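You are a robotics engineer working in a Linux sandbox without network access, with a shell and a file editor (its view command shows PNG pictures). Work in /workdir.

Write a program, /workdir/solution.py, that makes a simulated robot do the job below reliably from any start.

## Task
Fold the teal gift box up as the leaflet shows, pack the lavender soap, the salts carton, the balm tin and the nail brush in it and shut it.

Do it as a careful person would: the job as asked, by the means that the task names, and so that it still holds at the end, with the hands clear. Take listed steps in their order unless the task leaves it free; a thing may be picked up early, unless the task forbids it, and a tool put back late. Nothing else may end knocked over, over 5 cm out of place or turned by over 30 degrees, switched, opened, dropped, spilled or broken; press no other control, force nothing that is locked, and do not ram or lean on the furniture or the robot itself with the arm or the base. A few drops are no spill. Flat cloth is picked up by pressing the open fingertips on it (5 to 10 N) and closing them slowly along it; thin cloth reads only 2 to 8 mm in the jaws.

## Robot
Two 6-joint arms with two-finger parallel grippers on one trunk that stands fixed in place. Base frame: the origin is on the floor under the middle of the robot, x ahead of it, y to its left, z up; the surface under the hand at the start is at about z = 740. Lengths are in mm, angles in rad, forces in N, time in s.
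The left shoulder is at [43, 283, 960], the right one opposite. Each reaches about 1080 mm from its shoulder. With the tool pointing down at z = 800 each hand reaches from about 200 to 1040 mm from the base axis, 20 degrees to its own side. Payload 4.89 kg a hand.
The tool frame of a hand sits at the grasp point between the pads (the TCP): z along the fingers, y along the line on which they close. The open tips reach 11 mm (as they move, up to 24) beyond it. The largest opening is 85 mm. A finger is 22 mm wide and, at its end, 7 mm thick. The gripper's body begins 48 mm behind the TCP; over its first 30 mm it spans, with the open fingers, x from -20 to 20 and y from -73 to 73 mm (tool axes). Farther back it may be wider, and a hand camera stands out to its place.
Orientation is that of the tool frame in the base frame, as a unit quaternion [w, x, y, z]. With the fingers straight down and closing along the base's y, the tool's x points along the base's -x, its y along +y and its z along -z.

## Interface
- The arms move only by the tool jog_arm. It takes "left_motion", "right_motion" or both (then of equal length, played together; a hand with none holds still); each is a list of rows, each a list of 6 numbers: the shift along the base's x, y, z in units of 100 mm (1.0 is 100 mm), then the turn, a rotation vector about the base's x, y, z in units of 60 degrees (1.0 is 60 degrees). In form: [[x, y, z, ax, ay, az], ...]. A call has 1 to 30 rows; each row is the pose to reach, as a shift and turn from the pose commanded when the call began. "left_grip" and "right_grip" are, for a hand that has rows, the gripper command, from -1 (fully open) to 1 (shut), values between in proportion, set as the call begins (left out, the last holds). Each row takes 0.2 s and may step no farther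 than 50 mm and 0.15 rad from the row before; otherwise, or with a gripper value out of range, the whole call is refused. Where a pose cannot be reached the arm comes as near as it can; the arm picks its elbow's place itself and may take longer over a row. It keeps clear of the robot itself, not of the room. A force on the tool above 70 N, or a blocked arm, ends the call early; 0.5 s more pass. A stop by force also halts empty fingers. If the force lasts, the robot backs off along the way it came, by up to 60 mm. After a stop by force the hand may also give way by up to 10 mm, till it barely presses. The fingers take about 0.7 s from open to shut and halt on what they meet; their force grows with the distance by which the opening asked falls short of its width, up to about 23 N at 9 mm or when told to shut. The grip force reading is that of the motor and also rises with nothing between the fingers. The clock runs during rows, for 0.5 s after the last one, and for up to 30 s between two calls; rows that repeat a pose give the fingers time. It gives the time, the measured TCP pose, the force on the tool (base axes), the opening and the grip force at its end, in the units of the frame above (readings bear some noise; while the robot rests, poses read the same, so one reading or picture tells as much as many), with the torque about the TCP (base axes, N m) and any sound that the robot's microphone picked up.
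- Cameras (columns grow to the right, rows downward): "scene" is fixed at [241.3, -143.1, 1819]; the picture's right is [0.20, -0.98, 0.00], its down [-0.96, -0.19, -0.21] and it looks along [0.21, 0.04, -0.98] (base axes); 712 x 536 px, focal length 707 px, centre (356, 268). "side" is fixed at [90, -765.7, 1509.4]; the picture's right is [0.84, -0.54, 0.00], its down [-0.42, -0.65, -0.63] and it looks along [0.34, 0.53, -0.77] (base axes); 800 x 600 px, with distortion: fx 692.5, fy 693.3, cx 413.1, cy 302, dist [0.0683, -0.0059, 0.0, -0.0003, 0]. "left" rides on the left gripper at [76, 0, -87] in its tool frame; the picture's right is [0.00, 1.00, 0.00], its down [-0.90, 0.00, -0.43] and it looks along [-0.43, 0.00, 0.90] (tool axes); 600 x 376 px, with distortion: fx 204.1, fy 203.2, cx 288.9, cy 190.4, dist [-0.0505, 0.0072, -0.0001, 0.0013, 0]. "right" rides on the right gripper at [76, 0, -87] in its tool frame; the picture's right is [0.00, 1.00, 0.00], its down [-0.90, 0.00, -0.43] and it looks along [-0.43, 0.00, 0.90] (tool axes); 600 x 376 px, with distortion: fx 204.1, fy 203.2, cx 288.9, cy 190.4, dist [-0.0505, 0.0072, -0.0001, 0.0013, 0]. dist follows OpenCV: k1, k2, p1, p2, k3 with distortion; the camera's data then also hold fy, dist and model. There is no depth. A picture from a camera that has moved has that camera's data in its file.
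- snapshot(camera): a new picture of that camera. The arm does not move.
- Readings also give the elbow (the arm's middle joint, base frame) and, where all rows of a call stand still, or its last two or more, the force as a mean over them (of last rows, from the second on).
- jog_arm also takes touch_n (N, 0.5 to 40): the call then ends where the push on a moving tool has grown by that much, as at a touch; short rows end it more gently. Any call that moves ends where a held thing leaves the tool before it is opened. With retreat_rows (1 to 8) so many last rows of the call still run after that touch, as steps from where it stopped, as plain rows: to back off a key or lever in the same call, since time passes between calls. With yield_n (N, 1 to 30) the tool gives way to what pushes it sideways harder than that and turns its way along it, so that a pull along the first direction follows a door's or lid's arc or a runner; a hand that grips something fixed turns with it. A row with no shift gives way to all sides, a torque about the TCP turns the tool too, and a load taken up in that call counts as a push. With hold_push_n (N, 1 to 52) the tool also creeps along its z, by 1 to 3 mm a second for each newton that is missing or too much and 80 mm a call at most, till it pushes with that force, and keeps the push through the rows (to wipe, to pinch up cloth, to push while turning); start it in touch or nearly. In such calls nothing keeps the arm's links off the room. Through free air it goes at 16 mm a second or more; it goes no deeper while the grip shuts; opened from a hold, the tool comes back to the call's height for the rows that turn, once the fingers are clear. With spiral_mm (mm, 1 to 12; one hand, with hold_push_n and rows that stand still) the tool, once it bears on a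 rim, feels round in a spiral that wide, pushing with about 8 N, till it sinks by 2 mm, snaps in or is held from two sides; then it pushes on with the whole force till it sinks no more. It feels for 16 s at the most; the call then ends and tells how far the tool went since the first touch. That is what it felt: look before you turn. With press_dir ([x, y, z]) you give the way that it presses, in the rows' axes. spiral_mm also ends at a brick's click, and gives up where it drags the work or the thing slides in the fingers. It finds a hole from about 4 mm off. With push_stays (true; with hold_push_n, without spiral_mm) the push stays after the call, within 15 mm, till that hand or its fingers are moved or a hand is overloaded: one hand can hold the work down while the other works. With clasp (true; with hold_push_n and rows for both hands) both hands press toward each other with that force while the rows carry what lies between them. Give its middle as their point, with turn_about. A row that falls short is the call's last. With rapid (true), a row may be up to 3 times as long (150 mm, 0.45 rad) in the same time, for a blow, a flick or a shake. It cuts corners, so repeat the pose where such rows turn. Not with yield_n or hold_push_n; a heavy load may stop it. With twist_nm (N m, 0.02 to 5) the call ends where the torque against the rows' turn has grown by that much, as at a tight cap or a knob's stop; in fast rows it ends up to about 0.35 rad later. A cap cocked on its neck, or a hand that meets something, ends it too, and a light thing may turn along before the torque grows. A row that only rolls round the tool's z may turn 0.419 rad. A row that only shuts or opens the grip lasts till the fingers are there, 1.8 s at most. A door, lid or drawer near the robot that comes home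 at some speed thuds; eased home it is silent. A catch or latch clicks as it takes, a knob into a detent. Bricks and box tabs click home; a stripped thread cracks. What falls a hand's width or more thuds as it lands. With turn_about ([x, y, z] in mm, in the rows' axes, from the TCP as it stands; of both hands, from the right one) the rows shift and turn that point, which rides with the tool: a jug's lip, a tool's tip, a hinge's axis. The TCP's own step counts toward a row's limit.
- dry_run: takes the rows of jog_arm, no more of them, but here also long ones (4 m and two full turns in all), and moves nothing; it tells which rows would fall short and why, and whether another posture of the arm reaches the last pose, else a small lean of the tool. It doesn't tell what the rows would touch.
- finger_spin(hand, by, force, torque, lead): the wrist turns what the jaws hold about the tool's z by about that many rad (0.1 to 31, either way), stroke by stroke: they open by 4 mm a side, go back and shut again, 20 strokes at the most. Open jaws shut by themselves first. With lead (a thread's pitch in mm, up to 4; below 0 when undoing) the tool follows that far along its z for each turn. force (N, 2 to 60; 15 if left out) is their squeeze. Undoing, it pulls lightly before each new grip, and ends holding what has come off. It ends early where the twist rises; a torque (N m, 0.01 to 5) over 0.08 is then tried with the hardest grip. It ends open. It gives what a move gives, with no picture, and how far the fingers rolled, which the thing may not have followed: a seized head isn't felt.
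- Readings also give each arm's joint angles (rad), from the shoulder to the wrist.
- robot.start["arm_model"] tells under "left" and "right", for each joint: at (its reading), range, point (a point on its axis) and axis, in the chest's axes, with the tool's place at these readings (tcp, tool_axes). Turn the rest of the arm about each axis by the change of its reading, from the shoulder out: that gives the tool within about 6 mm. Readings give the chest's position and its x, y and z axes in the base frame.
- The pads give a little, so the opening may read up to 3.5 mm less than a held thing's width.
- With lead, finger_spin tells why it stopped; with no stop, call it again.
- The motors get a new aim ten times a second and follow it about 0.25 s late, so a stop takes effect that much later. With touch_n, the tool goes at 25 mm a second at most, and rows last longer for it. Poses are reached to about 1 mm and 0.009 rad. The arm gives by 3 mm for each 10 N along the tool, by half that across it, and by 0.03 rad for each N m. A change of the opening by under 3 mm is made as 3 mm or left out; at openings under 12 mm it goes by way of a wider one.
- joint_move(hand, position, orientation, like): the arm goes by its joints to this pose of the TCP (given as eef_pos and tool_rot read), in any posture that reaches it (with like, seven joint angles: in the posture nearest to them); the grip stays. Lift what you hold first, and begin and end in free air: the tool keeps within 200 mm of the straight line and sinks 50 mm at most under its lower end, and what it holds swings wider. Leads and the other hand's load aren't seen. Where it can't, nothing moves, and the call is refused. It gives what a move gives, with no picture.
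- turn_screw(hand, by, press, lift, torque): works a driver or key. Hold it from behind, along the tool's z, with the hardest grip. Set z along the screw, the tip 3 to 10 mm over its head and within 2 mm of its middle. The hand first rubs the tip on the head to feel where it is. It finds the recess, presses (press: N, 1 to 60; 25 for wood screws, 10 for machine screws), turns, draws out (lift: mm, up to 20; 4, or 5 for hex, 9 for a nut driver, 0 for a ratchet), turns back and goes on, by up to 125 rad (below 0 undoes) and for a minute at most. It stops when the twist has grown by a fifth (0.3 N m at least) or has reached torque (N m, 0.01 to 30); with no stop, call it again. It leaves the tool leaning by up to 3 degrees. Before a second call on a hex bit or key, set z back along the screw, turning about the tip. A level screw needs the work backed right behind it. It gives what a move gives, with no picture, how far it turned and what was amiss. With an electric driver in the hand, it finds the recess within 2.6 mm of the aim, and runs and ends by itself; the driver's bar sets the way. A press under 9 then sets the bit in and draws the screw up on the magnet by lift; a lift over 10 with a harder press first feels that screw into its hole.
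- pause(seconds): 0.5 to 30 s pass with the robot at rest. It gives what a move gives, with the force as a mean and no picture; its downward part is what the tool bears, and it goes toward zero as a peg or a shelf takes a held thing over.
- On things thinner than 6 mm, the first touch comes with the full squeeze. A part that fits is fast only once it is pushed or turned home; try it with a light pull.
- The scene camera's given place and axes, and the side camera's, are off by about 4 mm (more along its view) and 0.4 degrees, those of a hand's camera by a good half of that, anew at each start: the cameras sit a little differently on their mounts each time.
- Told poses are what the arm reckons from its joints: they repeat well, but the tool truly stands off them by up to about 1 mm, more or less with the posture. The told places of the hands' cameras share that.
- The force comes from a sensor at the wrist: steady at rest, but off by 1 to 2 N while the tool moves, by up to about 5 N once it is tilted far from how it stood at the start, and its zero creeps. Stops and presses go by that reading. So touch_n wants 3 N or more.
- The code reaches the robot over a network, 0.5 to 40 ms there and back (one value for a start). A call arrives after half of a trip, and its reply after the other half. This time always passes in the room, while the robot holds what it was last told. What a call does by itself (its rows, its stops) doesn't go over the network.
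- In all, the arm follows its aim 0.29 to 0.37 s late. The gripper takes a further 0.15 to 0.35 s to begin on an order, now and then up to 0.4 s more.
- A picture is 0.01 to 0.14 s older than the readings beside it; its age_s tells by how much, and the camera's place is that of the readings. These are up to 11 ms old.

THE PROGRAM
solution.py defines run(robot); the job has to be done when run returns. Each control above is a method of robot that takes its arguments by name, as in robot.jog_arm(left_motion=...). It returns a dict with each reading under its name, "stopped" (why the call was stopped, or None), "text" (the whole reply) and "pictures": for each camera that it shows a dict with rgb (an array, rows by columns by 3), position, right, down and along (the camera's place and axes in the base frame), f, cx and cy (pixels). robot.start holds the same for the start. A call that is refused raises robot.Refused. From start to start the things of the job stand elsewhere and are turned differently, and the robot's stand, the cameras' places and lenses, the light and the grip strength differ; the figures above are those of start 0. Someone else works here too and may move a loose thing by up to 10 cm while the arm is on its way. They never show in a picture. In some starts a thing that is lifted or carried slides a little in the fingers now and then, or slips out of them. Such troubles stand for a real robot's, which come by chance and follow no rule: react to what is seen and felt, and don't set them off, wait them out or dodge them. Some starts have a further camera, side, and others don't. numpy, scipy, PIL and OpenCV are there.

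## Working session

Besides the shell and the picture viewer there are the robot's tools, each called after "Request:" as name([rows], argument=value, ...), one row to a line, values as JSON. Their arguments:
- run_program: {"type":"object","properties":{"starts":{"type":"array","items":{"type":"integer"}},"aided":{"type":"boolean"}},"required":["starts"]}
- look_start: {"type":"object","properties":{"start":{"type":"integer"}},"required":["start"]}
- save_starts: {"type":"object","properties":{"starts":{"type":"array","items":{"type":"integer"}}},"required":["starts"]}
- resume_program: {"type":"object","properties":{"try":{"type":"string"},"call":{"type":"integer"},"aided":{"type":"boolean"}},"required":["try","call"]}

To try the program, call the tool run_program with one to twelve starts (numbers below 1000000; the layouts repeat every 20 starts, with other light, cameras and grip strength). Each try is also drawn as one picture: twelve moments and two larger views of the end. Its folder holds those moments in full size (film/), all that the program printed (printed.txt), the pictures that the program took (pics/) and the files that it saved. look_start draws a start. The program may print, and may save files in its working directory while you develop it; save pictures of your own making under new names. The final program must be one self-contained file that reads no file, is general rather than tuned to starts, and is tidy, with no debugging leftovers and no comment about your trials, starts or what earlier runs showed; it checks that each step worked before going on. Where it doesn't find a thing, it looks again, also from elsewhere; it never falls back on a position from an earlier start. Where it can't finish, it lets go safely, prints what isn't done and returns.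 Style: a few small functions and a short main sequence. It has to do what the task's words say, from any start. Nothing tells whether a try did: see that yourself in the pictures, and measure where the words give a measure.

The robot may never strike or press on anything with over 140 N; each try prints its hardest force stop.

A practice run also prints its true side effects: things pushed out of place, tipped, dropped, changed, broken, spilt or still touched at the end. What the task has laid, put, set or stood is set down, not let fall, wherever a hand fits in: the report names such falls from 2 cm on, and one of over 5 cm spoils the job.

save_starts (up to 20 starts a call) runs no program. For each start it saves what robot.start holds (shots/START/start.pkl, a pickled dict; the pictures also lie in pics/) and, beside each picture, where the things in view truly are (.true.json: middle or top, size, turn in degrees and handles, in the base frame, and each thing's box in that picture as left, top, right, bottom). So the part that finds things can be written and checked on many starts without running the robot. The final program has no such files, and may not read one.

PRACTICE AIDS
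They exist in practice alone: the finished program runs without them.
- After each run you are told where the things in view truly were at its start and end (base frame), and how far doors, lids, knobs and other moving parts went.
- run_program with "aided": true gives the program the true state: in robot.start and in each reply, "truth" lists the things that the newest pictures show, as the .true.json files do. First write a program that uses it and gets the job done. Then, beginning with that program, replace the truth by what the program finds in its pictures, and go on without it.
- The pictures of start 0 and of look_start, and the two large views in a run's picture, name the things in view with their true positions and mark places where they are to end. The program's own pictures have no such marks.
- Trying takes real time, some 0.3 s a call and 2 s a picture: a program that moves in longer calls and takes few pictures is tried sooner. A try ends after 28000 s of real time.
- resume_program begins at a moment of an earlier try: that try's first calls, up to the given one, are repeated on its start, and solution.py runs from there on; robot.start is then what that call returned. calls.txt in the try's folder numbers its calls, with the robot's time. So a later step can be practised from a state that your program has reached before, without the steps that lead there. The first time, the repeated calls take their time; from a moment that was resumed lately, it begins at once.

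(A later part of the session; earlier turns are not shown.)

Request:
run_program(starts=[40,41,42,47,49,55,57,12,3,8], aided=true)

```text
start 40: the program ran to its end; ended at 683 s after 319 calls; force stops 0; side effects: none; picture: runs/021_start40/film.png
truly, at the start (base frame, mm): teal gift box middle [458.0, -221.0, 741.0], turned 164.0 degrees; lavender soap middle [563.0, 76.0, 750.0], turned 14.0 degrees; teal gift box inside top [458.0, -222.0, 743.0], turned 164.0 degrees; salts carton middle [561.0, 228.0, 750.0], turned -148.0 degrees; balm tin middle [410.0, 77.0, 749.0], turned 114.0 degrees; nail brush middle [436.0, 153.0, 750.0], turned -154.0 degrees; teal gift box left side middle [561.0, -250.0, 741.0], turned to -0.0 degrees (shut 90.0, open 0.0); teal gift box left front ear middle [591.0, -147.0, 741.0], turned to -0.0 degrees (shut 90.0, open 0.0); teal gift box left back ear middle [531.0, -353.0, 741.0], turned to 0.0 degrees (shut 90.0, open 0.0); boat leaflet middle [751.0, -440.0, 873.0], turned 90.0 degrees; teal gift box front wall middle [488.0, -117.0, 741.0], turned to -0.0 degrees (shut 90.0, open 0.0); teal gift box back wall middle [428.0, -324.0, 741.0], turned to -0.0 degrees (shut 90.0, open 0.0); teal gift box wall top middle [496.0, -90.0, 741.0], turned to -0.0 degrees (shut 90.0, open 0.0); teal gift box left lid wing middle [492.0, -452.0, 741.0], turned to 0.0 degrees (shut 90.0, open 0.0); teal gift box inner wall middle [504.0, -62.0, 741.0], turned to -0.0 degrees (shut 90.0, open 0.0); teal gift box lid middle [400.0, -422.0, 741.0], turned to 0.0 degrees (shut 90.0, open 0.0)
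truly, at the end (base frame, mm): teal gift box middle [474.0, -130.0, 741.0], turned 180.0 degrees; lavender soap middle [504.0, -110.0, 753.0], turned -90.0 degrees; teal gift box inside top [474.0, -131.0, 743.0], turned 180.0 degrees; salts carton middle [442.0, -105.0, 753.0], turned 179.0 degrees; balm tin middle [504.0, -172.0, 753.0], turned 27.0 degrees; nail brush middle [445.0, -162.0, 753.0], turned 180.0 degrees; teal gift box lid middle [474.0, -137.0, 794.0], turned to 91.5 degrees (shut 90.0, open 0.0); teal gift box left lid wing middle [551.0, -134.0, 774.0], turned to 91.5 degrees (shut 90.0, open 0.0); teal gift box left back ear middle [527.0, -208.0, 767.0], turned to 89.4 degrees (shut 90.0, open 0.0); teal gift box back wall middle [474.0, -212.0, 767.0], turned to 87.5 degrees (shut 90.0, open 0.0); teal gift box left side middle [556.0, -130.0, 767.0], turned to 89.5 degrees (shut 90.0, open 0.0); teal gift box wall top middle [475.0, -51.0, 793.0], turned to 81.6 degrees (shut 90.0, open 0.0); teal gift box right back ear middle [421.0, -208.0, 767.0], turned to 89.4 degrees (shut 90.0, open 0.0); teal gift box lid flap middle [475.0, -59.0, 774.0], turned to 88.0 degrees (shut 90.0, open 0.0); teal gift box right lid wing middle [398.0, -133.0, 774.0], turned to 91.6 degrees (shut 90.0, open 0.0); teal gift box left front ear middle [527.0, -52.0, 767.0], turned to 89.6 degrees (shut 90.0, open 0.0)
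truly, parts that move: teal gift box left side turns from 90 (shut) to 0 (open) degrees: -0 at the start, -0 to 147.7 on the way, 89.5 at the end; teal gift box left front ear turns from 90 (shut) to 0 (open) degrees: -0 at the start, -31.4 to 154.3 on the way, 89.6 at the end; teal gift box left back ear turns from 90 (shut) to 0 (open) degrees: 0 at the start, -31.3 to 154 on the way, 89.4 at the end; teal gift box front wall turns from 90 (shut) to 0 (open) degrees: -0 at the start, -0 to 90.5 on the way, 89.5 at the end; teal gift box back wall turns from 90 (shut) to 0 (open) degrees: -0 at the start, -2.3 to 87.5 on the way, 87.5 at the end; teal gift box wall top turns from 90 (shut) to 0 (open) degrees: -0 at the start, -0.1 to 98.2 on the way, 81.6 at the end; teal gift box left lid wing turns from 90 (shut) to 0 (open) degrees: 0 at the start, 0 to 157.3 on the way, 91.5 at the end; teal gift box inner wall turns from 90 (shut) to 0 (open) degrees: -0 at the start, -0.7 to 107.8 on the way, 97.5 at the end
The box is folded, packed and shut.

start 41: the program ran to its end; ended at 743 s after 341 calls; force stops 0; side effects: none; picture: runs/021_start41/film.png
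truly, at the start (base frame, mm): teal gift box middle [392.0, -102.0, 741.0], turned 175.0 degrees; lavender soap middle [420.0, 197.0, 750.0], turned -19.0 degrees; teal gift box inside top [392.0, -103.0, 743.0], turned 175.0 degrees; salts carton middle [446.0, 331.0, 750.0], turned 118.0 degrees; balm tin middle [329.0, 225.0, 749.0], turned -59.0 degrees; nail brush middle [370.0, 321.0, 750.0], turned 85.0 degrees; gift box leaflet middle [637.0, 159.0, 873.0], turned -86.0 degrees; teal gift box left front ear middle [509.0, -4.0, 741.0], turned to -0.0 degrees (shut 90.0, open 0.0); teal gift box left side middle [499.0, -111.0, 741.0], turned to -0.0 degrees (shut 90.0, open 0.0); teal gift box front wall middle [402.0, 5.0, 741.0], turned to -0.0 degrees (shut 90.0, open 0.0); teal gift box wall top middle [405.0, 34.0, 741.0], turned to -0.0 degrees (shut 90.0, open 0.0); teal gift box inner wall middle [407.0, 62.0, 741.0], turned to -0.0 degrees (shut 90.0, open 0.0); teal gift box left back ear middle [489.0, -218.0, 741.0], turned to 0.0 degrees (shut 90.0, open 0.0); teal gift box right front ear middle [296.0, 15.0, 741.0], turned to -0.0 degrees (shut 90.0, open 0.0); teal gift box back wall middle [383.0, -209.0, 741.0], turned to -0.0 degrees (shut 90.0, open 0.0); teal gift box right side middle [286.0, -92.0, 741.0], turned to -0.0 degrees (shut 90.0, open 0.0)
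truly, at the end (base frame, mm): teal gift box middle [374.0, -131.0, 741.0], turned 179.0 degrees; lavender soap middle [404.0, -114.0, 753.0], turned -91.0 degrees; teal gift box inside top [374.0, -132.0, 743.0], turned 179.0 degrees; salts carton middle [345.0, -108.0, 753.0], turned 179.0 degrees; balm tin middle [404.0, -176.0, 753.0], turned -149.0 degrees; nail brush middle [346.0, -165.0, 753.0], turned 178.0 degrees; teal gift box lid middle [374.0, -138.0, 793.0], turned to 91.8 degrees (shut 90.0, open 0.0); teal gift box left lid wing middle [450.0, -135.0, 774.0], turned to 91.8 degrees (shut 90.0, open 0.0); teal gift box left back ear middle [426.0, -210.0, 767.0], turned to 89.4 degrees (shut 90.0, open 0.0); teal gift box back wall middle [373.0, -213.0, 767.0], turned to 87.5 degrees (shut 90.0, open 0.0); teal gift box left side middle [456.0, -132.0, 767.0], turned to 89.9 degrees (shut 90.0, open 0.0); teal gift box wall top middle [375.0, -52.0, 793.0], turned to 81.9 degrees (shut 90.0, open 0.0); teal gift box right back ear middle [320.0, -208.0, 767.0], turned to 89.4 degrees (shut 90.0, open 0.0); teal gift box right lid wing middle [297.0, -133.0, 774.0], turned to 91.3 degrees (shut 90.0, open 0.0); teal gift box lid flap middle [375.0, -60.0, 773.0], turned to 87.8 degrees (shut 90.0, open 0.0); teal gift box left front ear middle [427.0, -53.0, 767.0], turned to 89.6 degrees (shut 90.0, open 0.0)
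truly, parts that move: teal gift box left front ear turns from 90 (shut) to 0 (open) degrees: -0 at the start, -56.9 to 153 on the way, 89.6 at the end; teal gift box left side turns from 90 (shut) to 0 (open) degrees: -0 at the start, -0 to 154.3 on the way, 89.9 at the end; teal gift box front wall turns from 90 (shut) to 0 (open) degrees: -0 at the start, -0 to 90.5 on the way, 89.5 at the end; teal gift box wall top turns from 90 (shut) to 0 (open) degrees: -0 at the start, -0.1 to 98.2 on the way, 81.9 at the end; teal gift box inner wall turns from 90 (shut) to 0 (open) degrees: -0 at the start, -0.6 to 108.7 on the way, 97.3 at the end; teal gift box left back ear turns from 90 (shut) to 0 (open) degrees: 0 at the start, -56.8 to 153.4 on the way, 89.4 at the end; teal gift box right front ear turns from 90 (shut) to 0 (open) degrees: -0 at the start, -64.4 to 153.9 on the way, 89.6 at the end; teal gift box back wall turns from 90 (shut) to 0 (open) degrees: -0 at the start, -1.3 to 87.5 on the way, 87.5 at the end
The box is folded, packed and shut.

start 42: the program ran to its end; ended at 708 s after 322 calls; force stops 0; side effects: none; picture: runs/021_start42/film.png
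truly, at the start (base frame, mm): teal gift box middle [494.0, -26.0, 741.0], turned -167.0 degrees; lavender soap middle [628.0, 192.0, 750.0], turned 106.0 degrees; teal gift box inside top [494.0, -28.0, 743.0], turned -167.0 degrees; salts carton middle [543.0, 213.0, 750.0], turned -132.0 degrees; balm tin middle [437.0, 223.0, 749.0], turned 134.0 degrees; nail brush middle [520.0, 365.0, 750.0], turned -27.0 degrees; teal gift box back wall middle [518.0, -131.0, 741.0], turned to -0.0 degrees (shut 90.0, open 0.0); teal gift box left back ear middle [622.0, -106.0, 741.0], turned to 0.0 degrees (shut 90.0, open 0.0); teal gift box lid middle [542.0, -230.0, 741.0], turned to 0.0 degrees (shut 90.0, open 0.0); teal gift box left side middle [598.0, -2.0, 741.0], turned to -0.0 degrees (shut 90.0, open 0.0); teal gift box left lid wing middle [637.0, -211.0, 741.0], turned to 0.0 degrees (shut 90.0, open 0.0); teal gift box right back ear middle [414.0, -155.0, 741.0], turned to 0.0 degrees (shut 90.0, open 0.0); teal gift box right lid wing middle [448.0, -255.0, 741.0], turned to 0.0 degrees (shut 90.0, open 0.0); teal gift box right side middle [390.0, -51.0, 741.0], turned to -0.0 degrees (shut 90.0, open 0.0); teal gift box lid flap middle [564.0, -325.0, 741.0], turned to 0.0 degrees (shut 90.0, open 0.0); teal gift box front wall middle [469.0, 78.0, 741.0], turned to -0.0 degrees (shut 90.0, open 0.0)
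truly, at the end (base frame, mm): teal gift box middle [522.0, -127.0, 741.0], turned 179.0 degrees; lavender soap middle [550.0, -112.0, 753.0], turned 89.0 degrees; teal gift box inside top [522.0, -129.0, 743.0], turned 179.0 degrees; salts carton middle [490.0, -104.0, 753.0], turned 180.0 degrees; balm tin middle [551.0, -173.0, 753.0], turned 44.0 degrees; nail brush middle [493.0, -162.0, 753.0], turned -1.0 degrees; teal gift box lid middle [522.0, -135.0, 793.0], turned to 92.4 degrees (shut 90.0, open 0.0); teal gift box left lid wing middle [598.0, -132.0, 773.0], turned to 91.8 degrees (shut 90.0, open 0.0); teal gift box left back ear middle [574.0, -206.0, 767.0], turned to 89.5 degrees (shut 90.0, open 0.0); teal gift box back wall middle [521.0, -210.0, 767.0], turned to 87.5 degrees (shut 90.0, open 0.0); teal gift box left side middle [603.0, -128.0, 767.0], turned to 89.9 degrees (shut 90.0, open 0.0); teal gift box wall top middle [522.0, -49.0, 793.0], turned to 81.6 degrees (shut 90.0, open 0.0); teal gift box right back ear middle [468.0, -205.0, 767.0], turned to 89.4 degrees (shut 90.0, open 0.0); teal gift box right lid wing middle [445.0, -131.0, 773.0], turned to 92.1 degrees (shut 90.0, open 0.0); teal gift box lid flap middle [522.0, -57.0, 772.0], turned to 87.3 degrees (shut 90.0, open 0.0); teal gift box left front ear middle [575.0, -50.0, 767.0], turned to 89.6 degrees (shut 90.0, open 0.0)
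truly, parts that move: teal gift box back wall turns from 90 (shut) to 0 (open) degrees: -0 at the start, -1.3 to 87.5 on the way, 87.5 at the end; teal gift box left back ear turns from 90 (shut) to 0 (open) degrees: 0 at the start, -55.6 to 154.3 on the way, 89.5 at the end; teal gift box lid turns from 90 (shut) to 0 (open) degrees: 0 at the start, -0.3 to 92.7 on the way, 92.4 at the end; teal gift box left side turns from 90 (shut) to 0 (open) degrees: -0 at the start, -0 to 154 on the way, 89.9 at the end; teal gift box left lid wing turns from 90 (shut) to 0 (open) degrees: 0 at the start, 0 to 157.4 on the way, 91.8 at the end; teal gift box right back ear turns from 90 (shut) to 0 (open) degrees: 0 at the start, -60 to 154.2 on the way, 89.4 at the end; teal gift box right lid wing turns from 90 (shut) to 0 (open) degrees: 0 at the start, 0 to 158.9 on the way, 92.1 at the end; teal gift box right side turns from 90 (shut) to 0 (open) degrees: -0 at the start, -0 to 155.2 on the way, 89.5 at the end
The box is folded, packed and shut.

start 47: the program ran to its end; ended at 823 s after 421 calls; force stops 0; side effects: none; picture: runs/021_start47/film.png
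truly, at the start (base frame, mm): teal gift box middle [413.0, -136.0, 741.0], turned 160.0 degrees; lavender soap middle [539.0, 167.0, 750.0], turned -66.0 degrees; teal gift box inside top [413.0, -137.0, 743.0], turned 160.0 degrees; salts carton middle [402.0, 297.0, 750.0], turned 46.0 degrees; balm tin middle [336.0, 150.0, 749.0], turned 70.0 degrees; nail brush middle [322.0, 352.0, 750.0], turned 101.0 degrees; teal gift box left front ear middle [550.0, -71.0, 741.0], turned to -0.0 degrees (shut 90.0, open 0.0); gift box leaflet middle [705.0, 125.0, 873.0], turned -92.0 degrees; teal gift box wall top middle [459.0, -8.0, 741.0], turned to -0.0 degrees (shut 90.0, open 0.0); teal gift box inner wall middle [469.0, 19.0, 741.0], turned to -0.0 degrees (shut 90.0, open 0.0); teal gift box front wall middle [449.0, -35.0, 741.0], turned to -0.0 degrees (shut 90.0, open 0.0); teal gift box left side middle [514.0, -172.0, 741.0], turned to -0.0 degrees (shut 90.0, open 0.0); teal gift box right front ear middle [349.0, 2.0, 741.0], turned to -0.0 degrees (shut 90.0, open 0.0); teal gift box left back ear middle [478.0, -272.0, 741.0], turned to 0.0 degrees (shut 90.0, open 0.0); teal gift box right side middle [312.0, -100.0, 741.0], turned to -0.0 degrees (shut 90.0, open 0.0); teal gift box back wall middle [377.0, -237.0, 741.0], turned to -0.0 degrees (shut 90.0, open 0.0)
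truly, at the end (base frame, mm): teal gift box middle [427.0, -131.0, 741.0], turned 180.0 degrees; lavender soap middle [456.0, -115.0, 753.0], turned -91.0 degrees; teal gift box inside top [427.0, -133.0, 743.0], turned 180.0 degrees; salts carton middle [395.0, -106.0, 753.0], turned -1.0 degrees; balm tin middle [456.0, -174.0, 753.0], turned -20.0 degrees; nail brush middle [399.0, -162.0, 759.0], turned 178.0 degrees; teal gift box lid flap middle [425.0, -363.0, 884.0], turned to 83.9 degrees (shut 90.0, open 0.0); teal gift box left lid wing middle [501.0, -304.0, 837.0], turned to 93.6 degrees (shut 90.0, open 0.0); teal gift box lid middle [425.0, -313.0, 820.0], turned to -0.6 degrees (shut 90.0, open 0.0); teal gift box right lid wing middle [349.0, -303.0, 837.0], turned to 91.6 degrees (shut 90.0, open 0.0); teal gift box left back ear middle [479.0, -210.0, 767.0], turned to 89.7 degrees (shut 90.0, open 0.0); teal gift box back wall middle [426.0, -233.0, 757.0], turned to 38.3 degrees (shut 90.0, open 0.0); teal gift box right back ear middle [373.0, -209.0, 768.0], turned to 89.7 degrees (shut 90.0, open 0.0); teal gift box left side middle [509.0, -132.0, 767.0], turned to 89.3 degrees (shut 90.0, open 0.0); boat leaflet middle [701.0, -340.0, 873.0], turned 90.0 degrees; teal gift box wall top middle [427.0, -52.0, 793.0], turned to 81.7 degrees (shut 90.0, open 0.0)
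truly, parts that move: teal gift box left front ear turns from 90 (shut) to 0 (open) degrees: -0 at the start, -45.3 to 153.8 on the way, 89.6 at the end; teal gift box wall top turns from 90 (shut) to 0 (open) degrees: -0 at the start, -0.1 to 98.2 on the way, 81.7 at the end; teal gift box inner wall turns from 90 (shut) to 0 (open) degrees: -0 at the start, -0.5 to 109 on the way, 97.5 at the end; teal gift box front wall turns from 90 (shut) to 0 (open) degrees: -0 at the start, -0 to 90.5 on the way, 89.5 at the end; teal gift box left side turns from 90 (shut) to 0 (open) degrees: -0 at the start, -0 to 151.2 on the way, 89.3 at the end; teal gift box right front ear turns from 90 (shut) to 0 (open) degrees: -0 at the start, -62.7 to 154 on the way, 89.6 at the end; teal gift box left back ear turns from 90 (shut) to 0 (open) degrees: 0 at the start, -45.3 to 153.6 on the way, 89.7 at the end; teal gift box right side turns from 90 (shut) to 0 (open) degrees: -0 at the start, -0 to 156 on the way, 88.8 at the end
The lavender soap is not done yet: the fingers shut to 38 mm.
The lavender soap is not done yet: stopped in row 5 (left hand): the held thing left the tool; the commanded pose is now the measured one.
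The lavender soap is not done yet: stopped in row 10 (left hand): the held thing left the tool; the commanded pose is now the measured one.
The lid is not done yet: the finger found nothing to press on.
The lid is not done yet: the finger found nothing to press on.
The lid is not done yet: the finger found nothing to press on.
The lid is not done yet: the finger found nothing to press on.
The lid is not done yet: the finger found nothing to press on.
Stopped: the lid did not work out. Not done: lid.

start 49: the program ran to its end; ended at 710 s after 329 calls; force stops 0; side effects: none; picture: runs/021_start49/film.png
truly, at the start (base frame, mm): teal gift box middle [461.0, 11.0, 741.0], turned -175.0 degrees; lavender soap middle [291.0, 201.0, 750.0], turned 81.0 degrees; teal gift box inside top [461.0, 9.0, 743.0], turned -175.0 degrees; salts carton middle [377.0, 381.0, 750.0], turned -48.0 degrees; balm tin middle [563.0, 310.0, 749.0], turned -73.0 degrees; nail brush middle [406.0, 285.0, 750.0], turned -100.0 degrees; teal gift box left side middle [568.0, 20.0, 741.0], turned to -0.0 degrees (shut 90.0, open 0.0); teal gift box left back ear middle [577.0, -86.0, 741.0], turned to 0.0 degrees (shut 90.0, open 0.0); teal gift box back wall middle [471.0, -96.0, 741.0], turned to -0.0 degrees (shut 90.0, open 0.0); teal gift box left front ear middle [559.0, 128.0, 741.0], turned to -0.0 degrees (shut 90.0, open 0.0); teal gift box left lid wing middle [576.0, -192.0, 741.0], turned to 0.0 degrees (shut 90.0, open 0.0); teal gift box front wall middle [452.0, 118.0, 741.0], turned to -0.0 degrees (shut 90.0, open 0.0); teal gift box lid middle [480.0, -197.0, 741.0], turned to 0.0 degrees (shut 90.0, open 0.0); gift box leaflet middle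 [705.0, 212.0, 873.0], turned -91.0 degrees; teal gift box right side middle [355.0, 2.0, 741.0], turned to -0.0 degrees (shut 90.0, open 0.0); teal gift box wall top middle [449.0, 147.0, 741.0], turned to -0.0 degrees (shut 90.0, open 0.0)
truly, at the end (base frame, mm): teal gift box middle [426.0, -128.0, 741.0], turned 179.0 degrees; lavender soap middle [455.0, -112.0, 753.0], turned 88.0 degrees; teal gift box inside top [426.0, -130.0, 743.0], turned 179.0 degrees; salts carton middle [397.0, -104.0, 753.0], turned -3.0 degrees; balm tin middle [455.0, -173.0, 753.0], turned -165.0 degrees; nail brush middle [406.0, 285.0, 750.0], turned -100.0 degrees; teal gift box lid middle [426.0, -135.0, 793.0], turned to 92.3 degrees (shut 90.0, open 0.0); teal gift box left lid wing middle [503.0, -134.0, 773.0], turned to 91.7 degrees (shut 90.0, open 0.0); teal gift box left back ear middle [478.0, -208.0, 767.0], turned to 89.5 degrees (shut 90.0, open 0.0); teal gift box back wall middle [425.0, -211.0, 767.0], turned to 87.5 degrees (shut 90.0, open 0.0); teal gift box left side middle [508.0, -130.0, 767.0], turned to 89.9 degrees (shut 90.0, open 0.0); teal gift box wall top middle [428.0, -50.0, 793.0], turned to 81.3 degrees (shut 90.0, open 0.0); teal gift box right back ear middle [372.0, -206.0, 767.0], turned to 89.4 degrees (shut 90.0, open 0.0); teal gift box right lid wing middle [350.0, -130.0, 773.0], turned to 90.7 degrees (shut 90.0, open 0.0); teal gift box lid flap middle [428.0, -58.0, 772.0], turned to 87.4 degrees (shut 90.0, open 0.0); teal gift box left front ear middle [480.0, -51.0, 767.0], turned to 89.6 degrees (shut 90.0, open 0.0)
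truly, parts that move: teal gift box left side turns from 90 (shut) to 0 (open) degrees: -0 at the start, -0 to 154.4 on the way, 89.9 at the end; teal gift box left back ear turns from 90 (shut) to 0 (open) degrees: 0 at the start, -57 to 153.8 on the way, 89.5 at the end; teal gift box back wall turns from 90 (shut) to 0 (open) degrees: -0 at the start, -2 to 87.5 on the way, 87.5 at the end; teal gift box left front ear turns from 90 (shut) to 0 (open) degrees: -0 at the start, -57 to 153.5 on the way, 89.6 at the end; teal gift box left lid wing turns from 90 (shut) to 0 (open) degrees: 0 at the start, 0 to 157.3 on the way, 91.7 at the end; teal gift box front wall turns from 90 (shut) to 0 (open) degrees: -0 at the start, -0 to 90.5 on the way, 89.5 at the end; teal gift box lid turns from 90 (shut) to 0 (open) degrees: 0 at the start, -0.3 to 92.7 on the way, 92.3 at the end; teal gift box right side turns from 90 (shut) to 0 (open) degrees: -0 at the start, -0 to 155.5 on the way, 89.5 at the end
The box is folded, packed and shut.

start 55: the program ran to its end; ended at 826 s after 404 calls; force stops 1, the hardest at 70 N; side effects: none; picture: runs/021_start55/film.png
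truly, at the start (base frame, mm): teal gift box middle [346.0, -56.0, 741.0], turned -173.0 degrees; lavender soap middle [496.0, 111.0, 750.0], turned 88.0 degrees; teal gift box inside top [346.0, -58.0, 743.0], turned -173.0 degrees; salts carton middle [417.0, 284.0, 750.0], turned -128.0 degrees; balm tin middle [306.0, 247.0, 749.0], turned 39.0 degrees; nail brush middle [475.0, 206.0, 750.0], turned 168.0 degrees; teal gift box left back ear middle [465.0, -149.0, 741.0], turned to 0.0 degrees (shut 90.0, open 0.0); teal gift box left side middle [452.0, -43.0, 741.0], turned to -0.0 degrees (shut 90.0, open 0.0); gift box leaflet middle [657.0, 124.0, 873.0], turned -89.0 degrees; boat leaflet middle [651.0, -340.0, 873.0], turned 90.0 degrees; teal gift box left lid wing middle [467.0, -255.0, 741.0], turned to 0.0 degrees (shut 90.0, open 0.0); teal gift box left front ear middle [439.0, 64.0, 741.0], turned to -0.0 degrees (shut 90.0, open 0.0); teal gift box back wall middle [358.0, -162.0, 741.0], turned to -0.0 degrees (shut 90.0, open 0.0); teal gift box lid middle [371.0, -264.0, 741.0], turned to 0.0 degrees (shut 90.0, open 0.0); teal gift box front wall middle [333.0, 51.0, 741.0], turned to -0.0 degrees (shut 90.0, open 0.0); teal gift box wall top middle [330.0, 79.0, 741.0], turned to -0.0 degrees (shut 90.0, open 0.0)
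truly, at the end (base frame, mm): teal gift box middle [375.0, -130.0, 741.0], turned 179.0 degrees; lavender soap middle [405.0, -114.0, 753.0], turned 89.0 degrees; teal gift box inside top [375.0, -132.0, 743.0], turned 179.0 degrees; salts carton middle [345.0, -108.0, 753.0], turned 179.0 degrees; balm tin middle [405.0, -173.0, 753.0], turned -55.0 degrees; nail brush middle [347.0, -164.0, 753.0], turned 179.0 degrees; teal gift box lid flap middle [374.0, -187.0, 925.0], turned to 85.8 degrees (shut 90.0, open 0.0); teal gift box left lid wing middle [450.0, -208.0, 853.0], turned to 93.1 degrees (shut 90.0, open 0.0); teal gift box lid middle [374.0, -226.0, 855.0], turned to 54.3 degrees (shut 90.0, open 0.0); teal gift box right lid wing middle [298.0, -205.0, 853.0], turned to 92.9 degrees (shut 90.0, open 0.0); teal gift box left back ear middle [427.0, -210.0, 767.0], turned to 88.6 degrees (shut 90.0, open 0.0); teal gift box back wall middle [374.0, -228.0, 761.0], turned to 49.7 degrees (shut 90.0, open 0.0); teal gift box left side middle [457.0, -132.0, 767.0], turned to 89.5 degrees (shut 90.0, open 0.0); teal gift box right back ear middle [321.0, -208.0, 767.0], turned to 88.7 degrees (shut 90.0, open 0.0); teal gift box wall top middle [377.0, -52.0, 793.0], turned to 82.6 degrees (shut 90.0, open 0.0); teal gift box right side middle [293.0, -129.0, 767.0], turned to 89.5 degrees (shut 90.0, open 0.0)
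truly, parts that move: teal gift box left back ear turns from 90 (shut) to 0 (open) degrees: 0 at the start, -56.3 to 154 on the way, 88.6 at the end; teal gift box left side turns from 90 (shut) to 0 (open) degrees: -0 at the start, -0 to 154.2 on the way, 89.5 at the end; teal gift box left lid wing turns from 90 (shut) to 0 (open) degrees: 0 at the start, 0 to 159.5 on the way, 93.1 at the end; teal gift box left front ear turns from 90 (shut) to 0 (open) degrees: -0 at the start, -56.4 to 153.7 on the way, 89.6 at the end; teal gift box back wall turns from 90 (shut) to 0 (open) degrees: -0 at the start, -1.2 to 49.8 on the way, 49.7 at the end; teal gift box lid turns from 90 (shut) to 0 (open) degrees: 0 at the start, -0.3 to 92.1 on the way, 54.3 at the end; teal gift box front wall turns from 90 (shut) to 0 (open) degrees: -0 at the start, -0 to 90.5 on the way, 89.5 at the end; teal gift box wall top turns from 90 (shut) to 0 (open) degrees: -0 at the start, -0.1 to 98.1 on the way, 82.6 at the end
The front wall is not done yet: the picture does not show it in place.
The lid is not done yet: the picture does not show it in place.
The lid is not done yet: the finger found nothing to press on.
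The lid is not done yet: the finger found nothing to press on.
The lid is not done yet: the finger found nothing to press on.
The lid is not done yet: the finger found nothing to press on.
Stopped: the lid did not work out. Not done: lid.

start 57: the program ran to its end; ended at 726 s after 328 calls; force stops 0; side effects: none; picture: runs/021_start57/film.png
truly, at the start (base frame, mm): teal gift box middle [351.0, -148.0, 741.0], turned -164.0 degrees; lavender soap middle [339.0, 117.0, 750.0], turned -151.0 degrees; teal gift box inside top [352.0, -149.0, 743.0], turned -164.0 degrees; salts carton middle [446.0, 160.0, 750.0], turned 105.0 degrees; balm tin middle [388.0, 238.0, 749.0], turned 101.0 degrees; nail brush middle [286.0, 241.0, 750.0], turned -84.0 degrees; teal gift box left side middle [454.0, -119.0, 741.0], turned to -0.0 degrees (shut 90.0, open 0.0); gift box leaflet middle [662.0, 94.0, 873.0], turned -91.0 degrees; teal gift box left back ear middle [483.0, -221.0, 741.0], turned to 0.0 degrees (shut 90.0, open 0.0); teal gift box left front ear middle [425.0, -15.0, 741.0], turned to -0.0 degrees (shut 90.0, open 0.0); boat leaflet middle [651.0, -390.0, 873.0], turned 90.0 degrees; teal gift box left lid wing middle [502.0, -326.0, 741.0], turned to 0.0 degrees (shut 90.0, open 0.0); teal gift box back wall middle [381.0, -251.0, 741.0], turned to -0.0 degrees (shut 90.0, open 0.0); teal gift box front wall middle [322.0, -44.0, 741.0], turned to -0.0 degrees (shut 90.0, open 0.0); teal gift box wall top middle [314.0, -17.0, 741.0], turned to -0.0 degrees (shut 90.0, open 0.0); teal gift box lid middle [408.0, -349.0, 741.0], turned to 0.0 degrees (shut 90.0, open 0.0)
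truly, at the end (base frame, mm): teal gift box middle [375.0, -132.0, 741.0], turned 179.0 degrees; lavender soap middle [403.0, -116.0, 753.0], turned 89.0 degrees; teal gift box inside top [375.0, -134.0, 743.0], turned 179.0 degrees; salts carton middle [344.0, -108.0, 753.0], turned 178.0 degrees; balm tin middle [403.0, -177.0, 753.0], turned 10.0 degrees; nail brush middle [345.0, -165.0, 753.0], turned -1.0 degrees; teal gift box lid middle [375.0, -140.0, 793.0], turned to 91.9 degrees (shut 90.0, open 0.0); teal gift box left lid wing middle [451.0, -138.0, 774.0], turned to 91.8 degrees (shut 90.0, open 0.0); teal gift box left back ear middle [426.0, -212.0, 767.0], turned to 89.5 degrees (shut 90.0, open 0.0); teal gift box back wall middle [373.0, -215.0, 767.0], turned to 87.5 degrees (shut 90.0, open 0.0); teal gift box left side middle [456.0, -134.0, 767.0], turned to 90.1 degrees (shut 90.0, open 0.0); teal gift box wall top middle [377.0, -54.0, 793.0], turned to 82.4 degrees (shut 90.0, open 0.0); teal gift box right back ear middle [320.0, -210.0, 767.0], turned to 89.4 degrees (shut 90.0, open 0.0); teal gift box right lid wing middle [299.0, -134.0, 774.0], turned to 92.0 degrees (shut 90.0, open 0.0); teal gift box lid flap middle [377.0, -62.0, 773.0], turned to 87.7 degrees (shut 90.0, open 0.0); teal gift box left front ear middle [429.0, -55.0, 767.0], turned to 89.6 degrees (shut 90.0, open 0.0)
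truly, parts that move: teal gift box left side turns from 90 (shut) to 0 (open) degrees: -0 at the start, -0 to 156.5 on the way, 90.1 at the end; teal gift box left back ear turns from 90 (shut) to 0 (open) degrees: 0 at the start, -64 to 153.7 on the way, 89.5 at the end; teal gift box left front ear turns from 90 (shut) to 0 (open) degrees: -0 at the start, -64 to 153.9 on the way, 89.6 at the end; teal gift box left lid wing turns from 90 (shut) to 0 (open) degrees: 0 at the start, 0 to 157.1 on the way, 91.8 at the end; teal gift box back wall turns from 90 (shut) to 0 (open) degrees: -0 at the start, -1.3 to 87.5 on the way, 87.5 at the end; teal gift box front wall turns from 90 (shut) to 0 (open) degrees: -0 at the start, -0 to 90.5 on the way, 89.5 at the end; teal gift box wall top turns from 90 (shut) to 0 (open) degrees: -0 at the start, -0.1 to 98.3 on the way, 82.4 at the end; teal gift box lid turns from 90 (shut) to 0 (open) degrees: 0 at the start, -0.4 to 92.4 on the way, 91.9 at the end
The box is folded, packed and shut.

start 12: the program ran to its end; ended at 702 s after 321 calls; force stops 0; side effects: none; picture: runs/021_start12/film.png
truly, at the start (base frame, mm): teal gift box middle [332.0, -205.0, 741.0], turned 175.0 degrees; lavender soap middle [485.0, 184.0, 750.0], turned -102.0 degrees; teal gift box inside top [332.0, -206.0, 743.0], turned 175.0 degrees; salts carton middle [384.0, 204.0, 750.0], turned 163.0 degrees; balm tin middle [277.0, 190.0, 749.0], turned 50.0 degrees; nail brush middle [439.0, 45.0, 750.0], turned 36.0 degrees; boat leaflet middle [651.0, -440.0, 873.0], turned 90.0 degrees; teal gift box left side middle [439.0, -214.0, 741.0], turned to -0.0 degrees (shut 90.0, open 0.0); gift box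 leaflet middle [656.0, 26.0, 873.0], turned -90.0 degrees; teal gift box left back ear middle [430.0, -320.0, 741.0], turned to 0.0 degrees (shut 90.0, open 0.0); teal gift box left front ear middle [447.0, -106.0, 741.0], turned to -0.0 degrees (shut 90.0, open 0.0); boat hull middle [855.0, -220.0, 764.0], turned 90.0 degrees; teal gift box left lid wing middle [411.0, -424.0, 741.0], turned to 0.0 degrees (shut 90.0, open 0.0); teal gift box back wall middle [323.0, -312.0, 741.0], turned to -0.0 degrees (shut 90.0, open 0.0); boat funnel middle [905.0, 115.0, 762.0], turned 90.0 degrees; teal gift box front wall middle [341.0, -98.0, 741.0], turned to -0.0 degrees (shut 90.0, open 0.0)
truly, at the end (base frame, mm): teal gift box middle [380.0, -129.0, 741.0], turned 179.0 degrees; lavender soap middle [410.0, -111.0, 753.0], turned -91.0 degrees; teal gift box inside top [380.0, -130.0, 743.0], turned 179.0 degrees; salts carton middle [350.0, -104.0, 753.0], turned 179.0 degrees; nail brush middle [350.0, -161.0, 753.0], turned -1.0 degrees; teal gift box lid middle [380.0, -136.0, 793.0], turned to 92.0 degrees (shut 90.0, open 0.0); teal gift box left lid wing middle [457.0, -134.0, 774.0], turned to 92.3 degrees (shut 90.0, open 0.0); teal gift box left back ear middle [432.0, -208.0, 767.0], turned to 89.4 degrees (shut 90.0, open 0.0); teal gift box back wall middle [379.0, -211.0, 767.0], turned to 87.5 degrees (shut 90.0, open 0.0); teal gift box left side middle [462.0, -130.0, 767.0], turned to 89.5 degrees (shut 90.0, open 0.0); teal gift box wall top middle [382.0, -50.0, 793.0], turned to 81.9 degrees (shut 90.0, open 0.0); teal gift box right back ear middle [326.0, -206.0, 767.0], turned to 89.4 degrees (shut 90.0, open 0.0); teal gift box lid flap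 middle [381.0, -58.0, 773.0], turned to 87.7 degrees (shut 90.0, open 0.0); teal gift box right lid wing middle [304.0, -131.0, 774.0], turned to 92.0 degrees (shut 90.0, open 0.0); teal gift box left front ear middle [434.0, -51.0, 767.0], turned to 89.6 degrees (shut 90.0, open 0.0); teal gift box inner wall middle [382.0, -54.0, 768.0], turned to 97.2 degrees (shut 90.0, open 0.0)
truly, parts that move: teal gift box left side turns from 90 (shut) to 0 (open) degrees: -0 at the start, -0 to 153.5 on the way, 89.5 at the end; teal gift box left back ear turns from 90 (shut) to 0 (open) degrees: 0 at the start, -54 to 153.7 on the way, 89.4 at the end; teal gift box left front ear turns from 90 (shut) to 0 (open) degrees: -0 at the start, -54.1 to 154.2 on the way, 89.6 at the end; teal gift box left lid wing turns from 90 (shut) to 0 (open) degrees: 0 at the start, 0 to 158.4 on the way, 92.3 at the end; teal gift box back wall turns from 90 (shut) to 0 (open) degrees: -0 at the start, -1.9 to 87.5 on the way, 87.5 at the end; teal gift box front wall turns from 90 (shut) to 0 (open) degrees: -0 at the start, -0 to 90.5 on the way, 89.5 at the end; teal gift box inner wall turns from 90 (shut) to 0 (open) degrees: -0 at the start, -0.6 to 110 on the way, 97.2 at the end; teal gift box wall top turns from 90 (shut) to 0 (open) degrees: -0 at the start, -0.1 to 98.2 on the way, 81.9 at the end
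The box is folded, packed and shut.

start 3: the program ran to its end; ended at 836 s after 408 calls; force stops 0; side effects: none; picture: runs/021_start3/film.png
truly, at the start (base frame, mm): teal gift box middle [439.0, -42.0, 741.0], turned -167.0 degrees; lavender soap middle [397.0, 198.0, 750.0], turned 50.0 degrees; teal gift box inside top [440.0, -44.0, 743.0], turned -167.0 degrees; salts carton middle [599.0, 185.0, 750.0], turned 7.0 degrees; balm tin middle [499.0, 371.0, 749.0], turned -45.0 degrees; nail brush middle [492.0, 247.0, 750.0], turned -42.0 degrees; teal gift box left back ear middle [568.0, -121.0, 741.0], turned to 0.0 degrees (shut 90.0, open 0.0); teal gift box left side middle [544.0, -17.0, 741.0], turned to -0.0 degrees (shut 90.0, open 0.0); teal gift box left lid wing middle [582.0, -227.0, 741.0], turned to 0.0 degrees (shut 90.0, open 0.0); gift box leaflet middle [760.0, 133.0, 873.0], turned -93.0 degrees; teal gift box back wall middle [464.0, -147.0, 741.0], turned to -0.0 degrees (shut 90.0, open 0.0); teal gift box left front ear middle [519.0, 87.0, 741.0], turned to -0.0 degrees (shut 90.0, open 0.0); boat leaflet middle [751.0, -340.0, 873.0], turned 90.0 degrees; teal gift box lid middle [488.0, -246.0, 741.0], turned to 0.0 degrees (shut 90.0, open 0.0); teal gift box front wall middle [414.0, 62.0, 741.0], turned to -0.0 degrees (shut 90.0, open 0.0); teal gift box lid flap middle [510.0, -341.0, 741.0], turned to 0.0 degrees (shut 90.0, open 0.0)
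truly, at the end (base frame, mm): teal gift box middle [474.0, -130.0, 741.0], turned 180.0 degrees; lavender soap middle [503.0, -111.0, 753.0], turned -91.0 degrees; teal gift box inside top [474.0, -132.0, 743.0], turned 180.0 degrees; salts carton middle [443.0, -105.0, 753.0], turned -1.0 degrees; balm tin middle [503.0, -172.0, 753.0], turned -136.0 degrees; nail brush middle [445.0, -162.0, 753.0], turned -1.0 degrees; teal gift box lid flap middle [473.0, -362.0, 884.0], turned to 83.5 degrees (shut 90.0, open 0.0); teal gift box left lid wing middle [549.0, -304.0, 837.0], turned to 93.5 degrees (shut 90.0, open 0.0); teal gift box lid middle [473.0, -313.0, 820.0], turned to -0.5 degrees (shut 90.0, open 0.0); teal gift box right lid wing middle [397.0, -303.0, 837.0], turned to 92.2 degrees (shut 90.0, open 0.0); teal gift box left back ear middle [527.0, -209.0, 767.0], turned to 89.9 degrees (shut 90.0, open 0.0); teal gift box back wall middle [473.0, -232.0, 757.0], turned to 38.1 degrees (shut 90.0, open 0.0); teal gift box right back ear middle [420.0, -208.0, 768.0], turned to 89.7 degrees (shut 90.0, open 0.0); teal gift box left side middle [556.0, -131.0, 767.0], turned to 89.4 degrees (shut 90.0, open 0.0); boat leaflet middle [751.0, -340.0, 873.0], turned 90.0 degrees; teal gift box wall top middle [474.0, -52.0, 793.0], turned to 81.5 degrees (shut 90.0, open 0.0)
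truly, parts that move: teal gift box left back ear turns from 90 (shut) to 0 (open) degrees: 0 at the start, -49.8 to 154 on the way, 89.9 at the end; teal gift box left side turns from 90 (shut) to 0 (open) degrees: -0 at the start, -0 to 152.3 on the way, 89.4 at the end; teal gift box left lid wing turns from 90 (shut) to 0 (open) degrees: 0 at the start, 0 to 159.7 on the way, 93.5 at the end; teal gift box back wall turns from 90 (shut) to 0 (open) degrees: -0 at the start, -1.9 to 38.5 on the way, 38.1 at the end; teal gift box left front ear turns from 90 (shut) to 0 (open) degrees: -0 at the start, -49.9 to 153.8 on the way, 89.6 at the end; teal gift box lid turns from 90 (shut) to 0 (open) degrees: 0 at the start, -1 to 1.4 on the way, -0.5 at the end; teal gift box front wall turns from 90 (shut) to 0 (open) degrees: -0 at the start, -0 to 90.5 on the way, 89.5 at the end; teal gift box lid flap turns from 90 (shut) to 0 (open) degrees: 0 at the start, 0 to 143.3 on the way, 83.5 at the end
The near side is not done yet: the picture does not show it in place.
The lid is not done yet: the finger found nothing to press on.
The lid is not done yet: the finger found nothing to press on.
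The lid is not done yet: the finger found nothing to press on.
The lid is not done yet: the finger found nothing to press on.
The lid is not done yet: the finger found nothing to press on.
Stopped: the lid did not work out. Not done: lid.

start 8: the program ran to its end; ended at 813 s after 403 calls; force stops 0; side effects: none; picture: runs/021_start8/film.png
truly, at the start (base frame, mm): teal gift box middle [434.0, -106.0, 741.0], turned 173.0 degrees; lavender soap middle [496.0, 168.0, 750.0], turned -112.0 degrees; teal gift box inside top [434.0, -108.0, 743.0], turned 173.0 degrees; salts carton middle [576.0, 257.0, 750.0], turned -171.0 degrees; balm tin middle [410.0, 164.0, 749.0], turned -111.0 degrees; nail brush middle [418.0, 313.0, 750.0], turned 66.0 degrees; teal gift box left side middle [541.0, -119.0, 741.0], turned to -0.0 degrees (shut 90.0, open 0.0); teal gift box left front ear middle [553.0, -12.0, 741.0], turned to -0.0 degrees (shut 90.0, open 0.0); teal gift box left back ear middle [528.0, -225.0, 741.0], turned to 0.0 degrees (shut 90.0, open 0.0); teal gift box front wall middle [447.0, 0.0, 741.0], turned to -0.0 degrees (shut 90.0, open 0.0); teal gift box wall top middle [450.0, 29.0, 741.0], turned to -0.0 degrees (shut 90.0, open 0.0); teal gift box back wall middle [422.0, -213.0, 741.0], turned to -0.0 degrees (shut 90.0, open 0.0); teal gift box inner wall middle [453.0, 57.0, 741.0], turned to -0.0 degrees (shut 90.0, open 0.0); teal gift box right side middle [328.0, -94.0, 741.0], turned to -0.0 degrees (shut 90.0, open 0.0); teal gift box left lid wing middle [506.0, -328.0, 741.0], turned to 0.0 degrees (shut 90.0, open 0.0); gift box leaflet middle [760.0, 129.0, 873.0], turned -93.0 degrees
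truly, at the end (base frame, mm): teal gift box middle [475.0, -132.0, 741.0], turned 179.0 degrees; lavender soap middle [504.0, -114.0, 753.0], turned 89.0 degrees; teal gift box inside top [475.0, -134.0, 743.0], turned 179.0 degrees; salts carton middle [443.0, -108.0, 753.0], turned 179.0 degrees; balm tin middle [504.0, -176.0, 753.0], turned 159.0 degrees; nail brush middle [445.0, -165.0, 753.0], turned -1.0 degrees; teal gift box lid flap middle [472.0, -364.0, 885.0], turned to 84.4 degrees (shut 90.0, open 0.0); teal gift box left lid wing middle [549.0, -306.0, 838.0], turned to 93.4 degrees (shut 90.0, open 0.0); teal gift box lid middle [473.0, -315.0, 820.0], turned to -0.5 degrees (shut 90.0, open 0.0); teal gift box right lid wing middle [396.0, -304.0, 838.0], turned to 91.8 degrees (shut 90.0, open 0.0); teal gift box left back ear middle [527.0, -211.0, 767.0], turned to 89.7 degrees (shut 90.0, open 0.0); teal gift box back wall middle [474.0, -234.0, 757.0], turned to 38.3 degrees (shut 90.0, open 0.0); teal gift box right back ear middle [420.0, -210.0, 768.0], turned to 90.0 degrees (shut 90.0, open 0.0); teal gift box left side middle [557.0, -133.0, 767.0], turned to 89.6 degrees (shut 90.0, open 0.0); boat leaflet middle [751.0, -340.0, 873.0], turned 90.0 degrees; teal gift box wall top middle [476.0, -54.0, 793.0], turned to 81.9 degrees (shut 90.0, open 0.0)
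truly, parts that move: teal gift box left side turns from 90 (shut) to 0 (open) degrees: -0 at the start, -0 to 152 on the way, 89.6 at the end; teal gift box left front ear turns from 90 (shut) to 0 (open) degrees: -0 at the start, -48.7 to 154 on the way, 89.6 at the end; teal gift box left back ear turns from 90 (shut) to 0 (open) degrees: 0 at the start, -48.6 to 153.7 on the way, 89.7 at the end; teal gift box front wall turns from 90 (shut) to 0 (open) degrees: -0 at the start, -0 to 90.5 on the way, 89.5 at the end; teal gift box wall top turns from 90 (shut) to 0 (open) degrees: -0 at the start, -0.1 to 98.2 on the way, 81.9 at the end; teal gift box back wall turns from 90 (shut) to 0 (open) degrees: -0 at the start, -1.7 to 38.5 on the way, 38.3 at the end; teal gift box inner wall turns from 90 (shut) to 0 (open) degrees: -0 at the start, -0.6 to 109.1 on the way, 97.2 at the end; teal gift box right side turns from 90 (shut) to 0 (open) degrees: -0 at the start, -0 to 156.7 on the way, 88.8 at the end
The lavender soap is not done yet: stopped in row 12 (left hand): the held thing left the tool; the commanded pose is now the measured one.
The lid is not done yet: the finger found nothing to press on.
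The lid is not done yet: the finger found nothing to press on.
The lid is not done yet: the finger found nothing to press on.
The lid is not done yet: the finger found nothing to press on.
The lid is not done yet: the finger found nothing to press on.
Stopped: the lid did not work out. Not done: lid.
```

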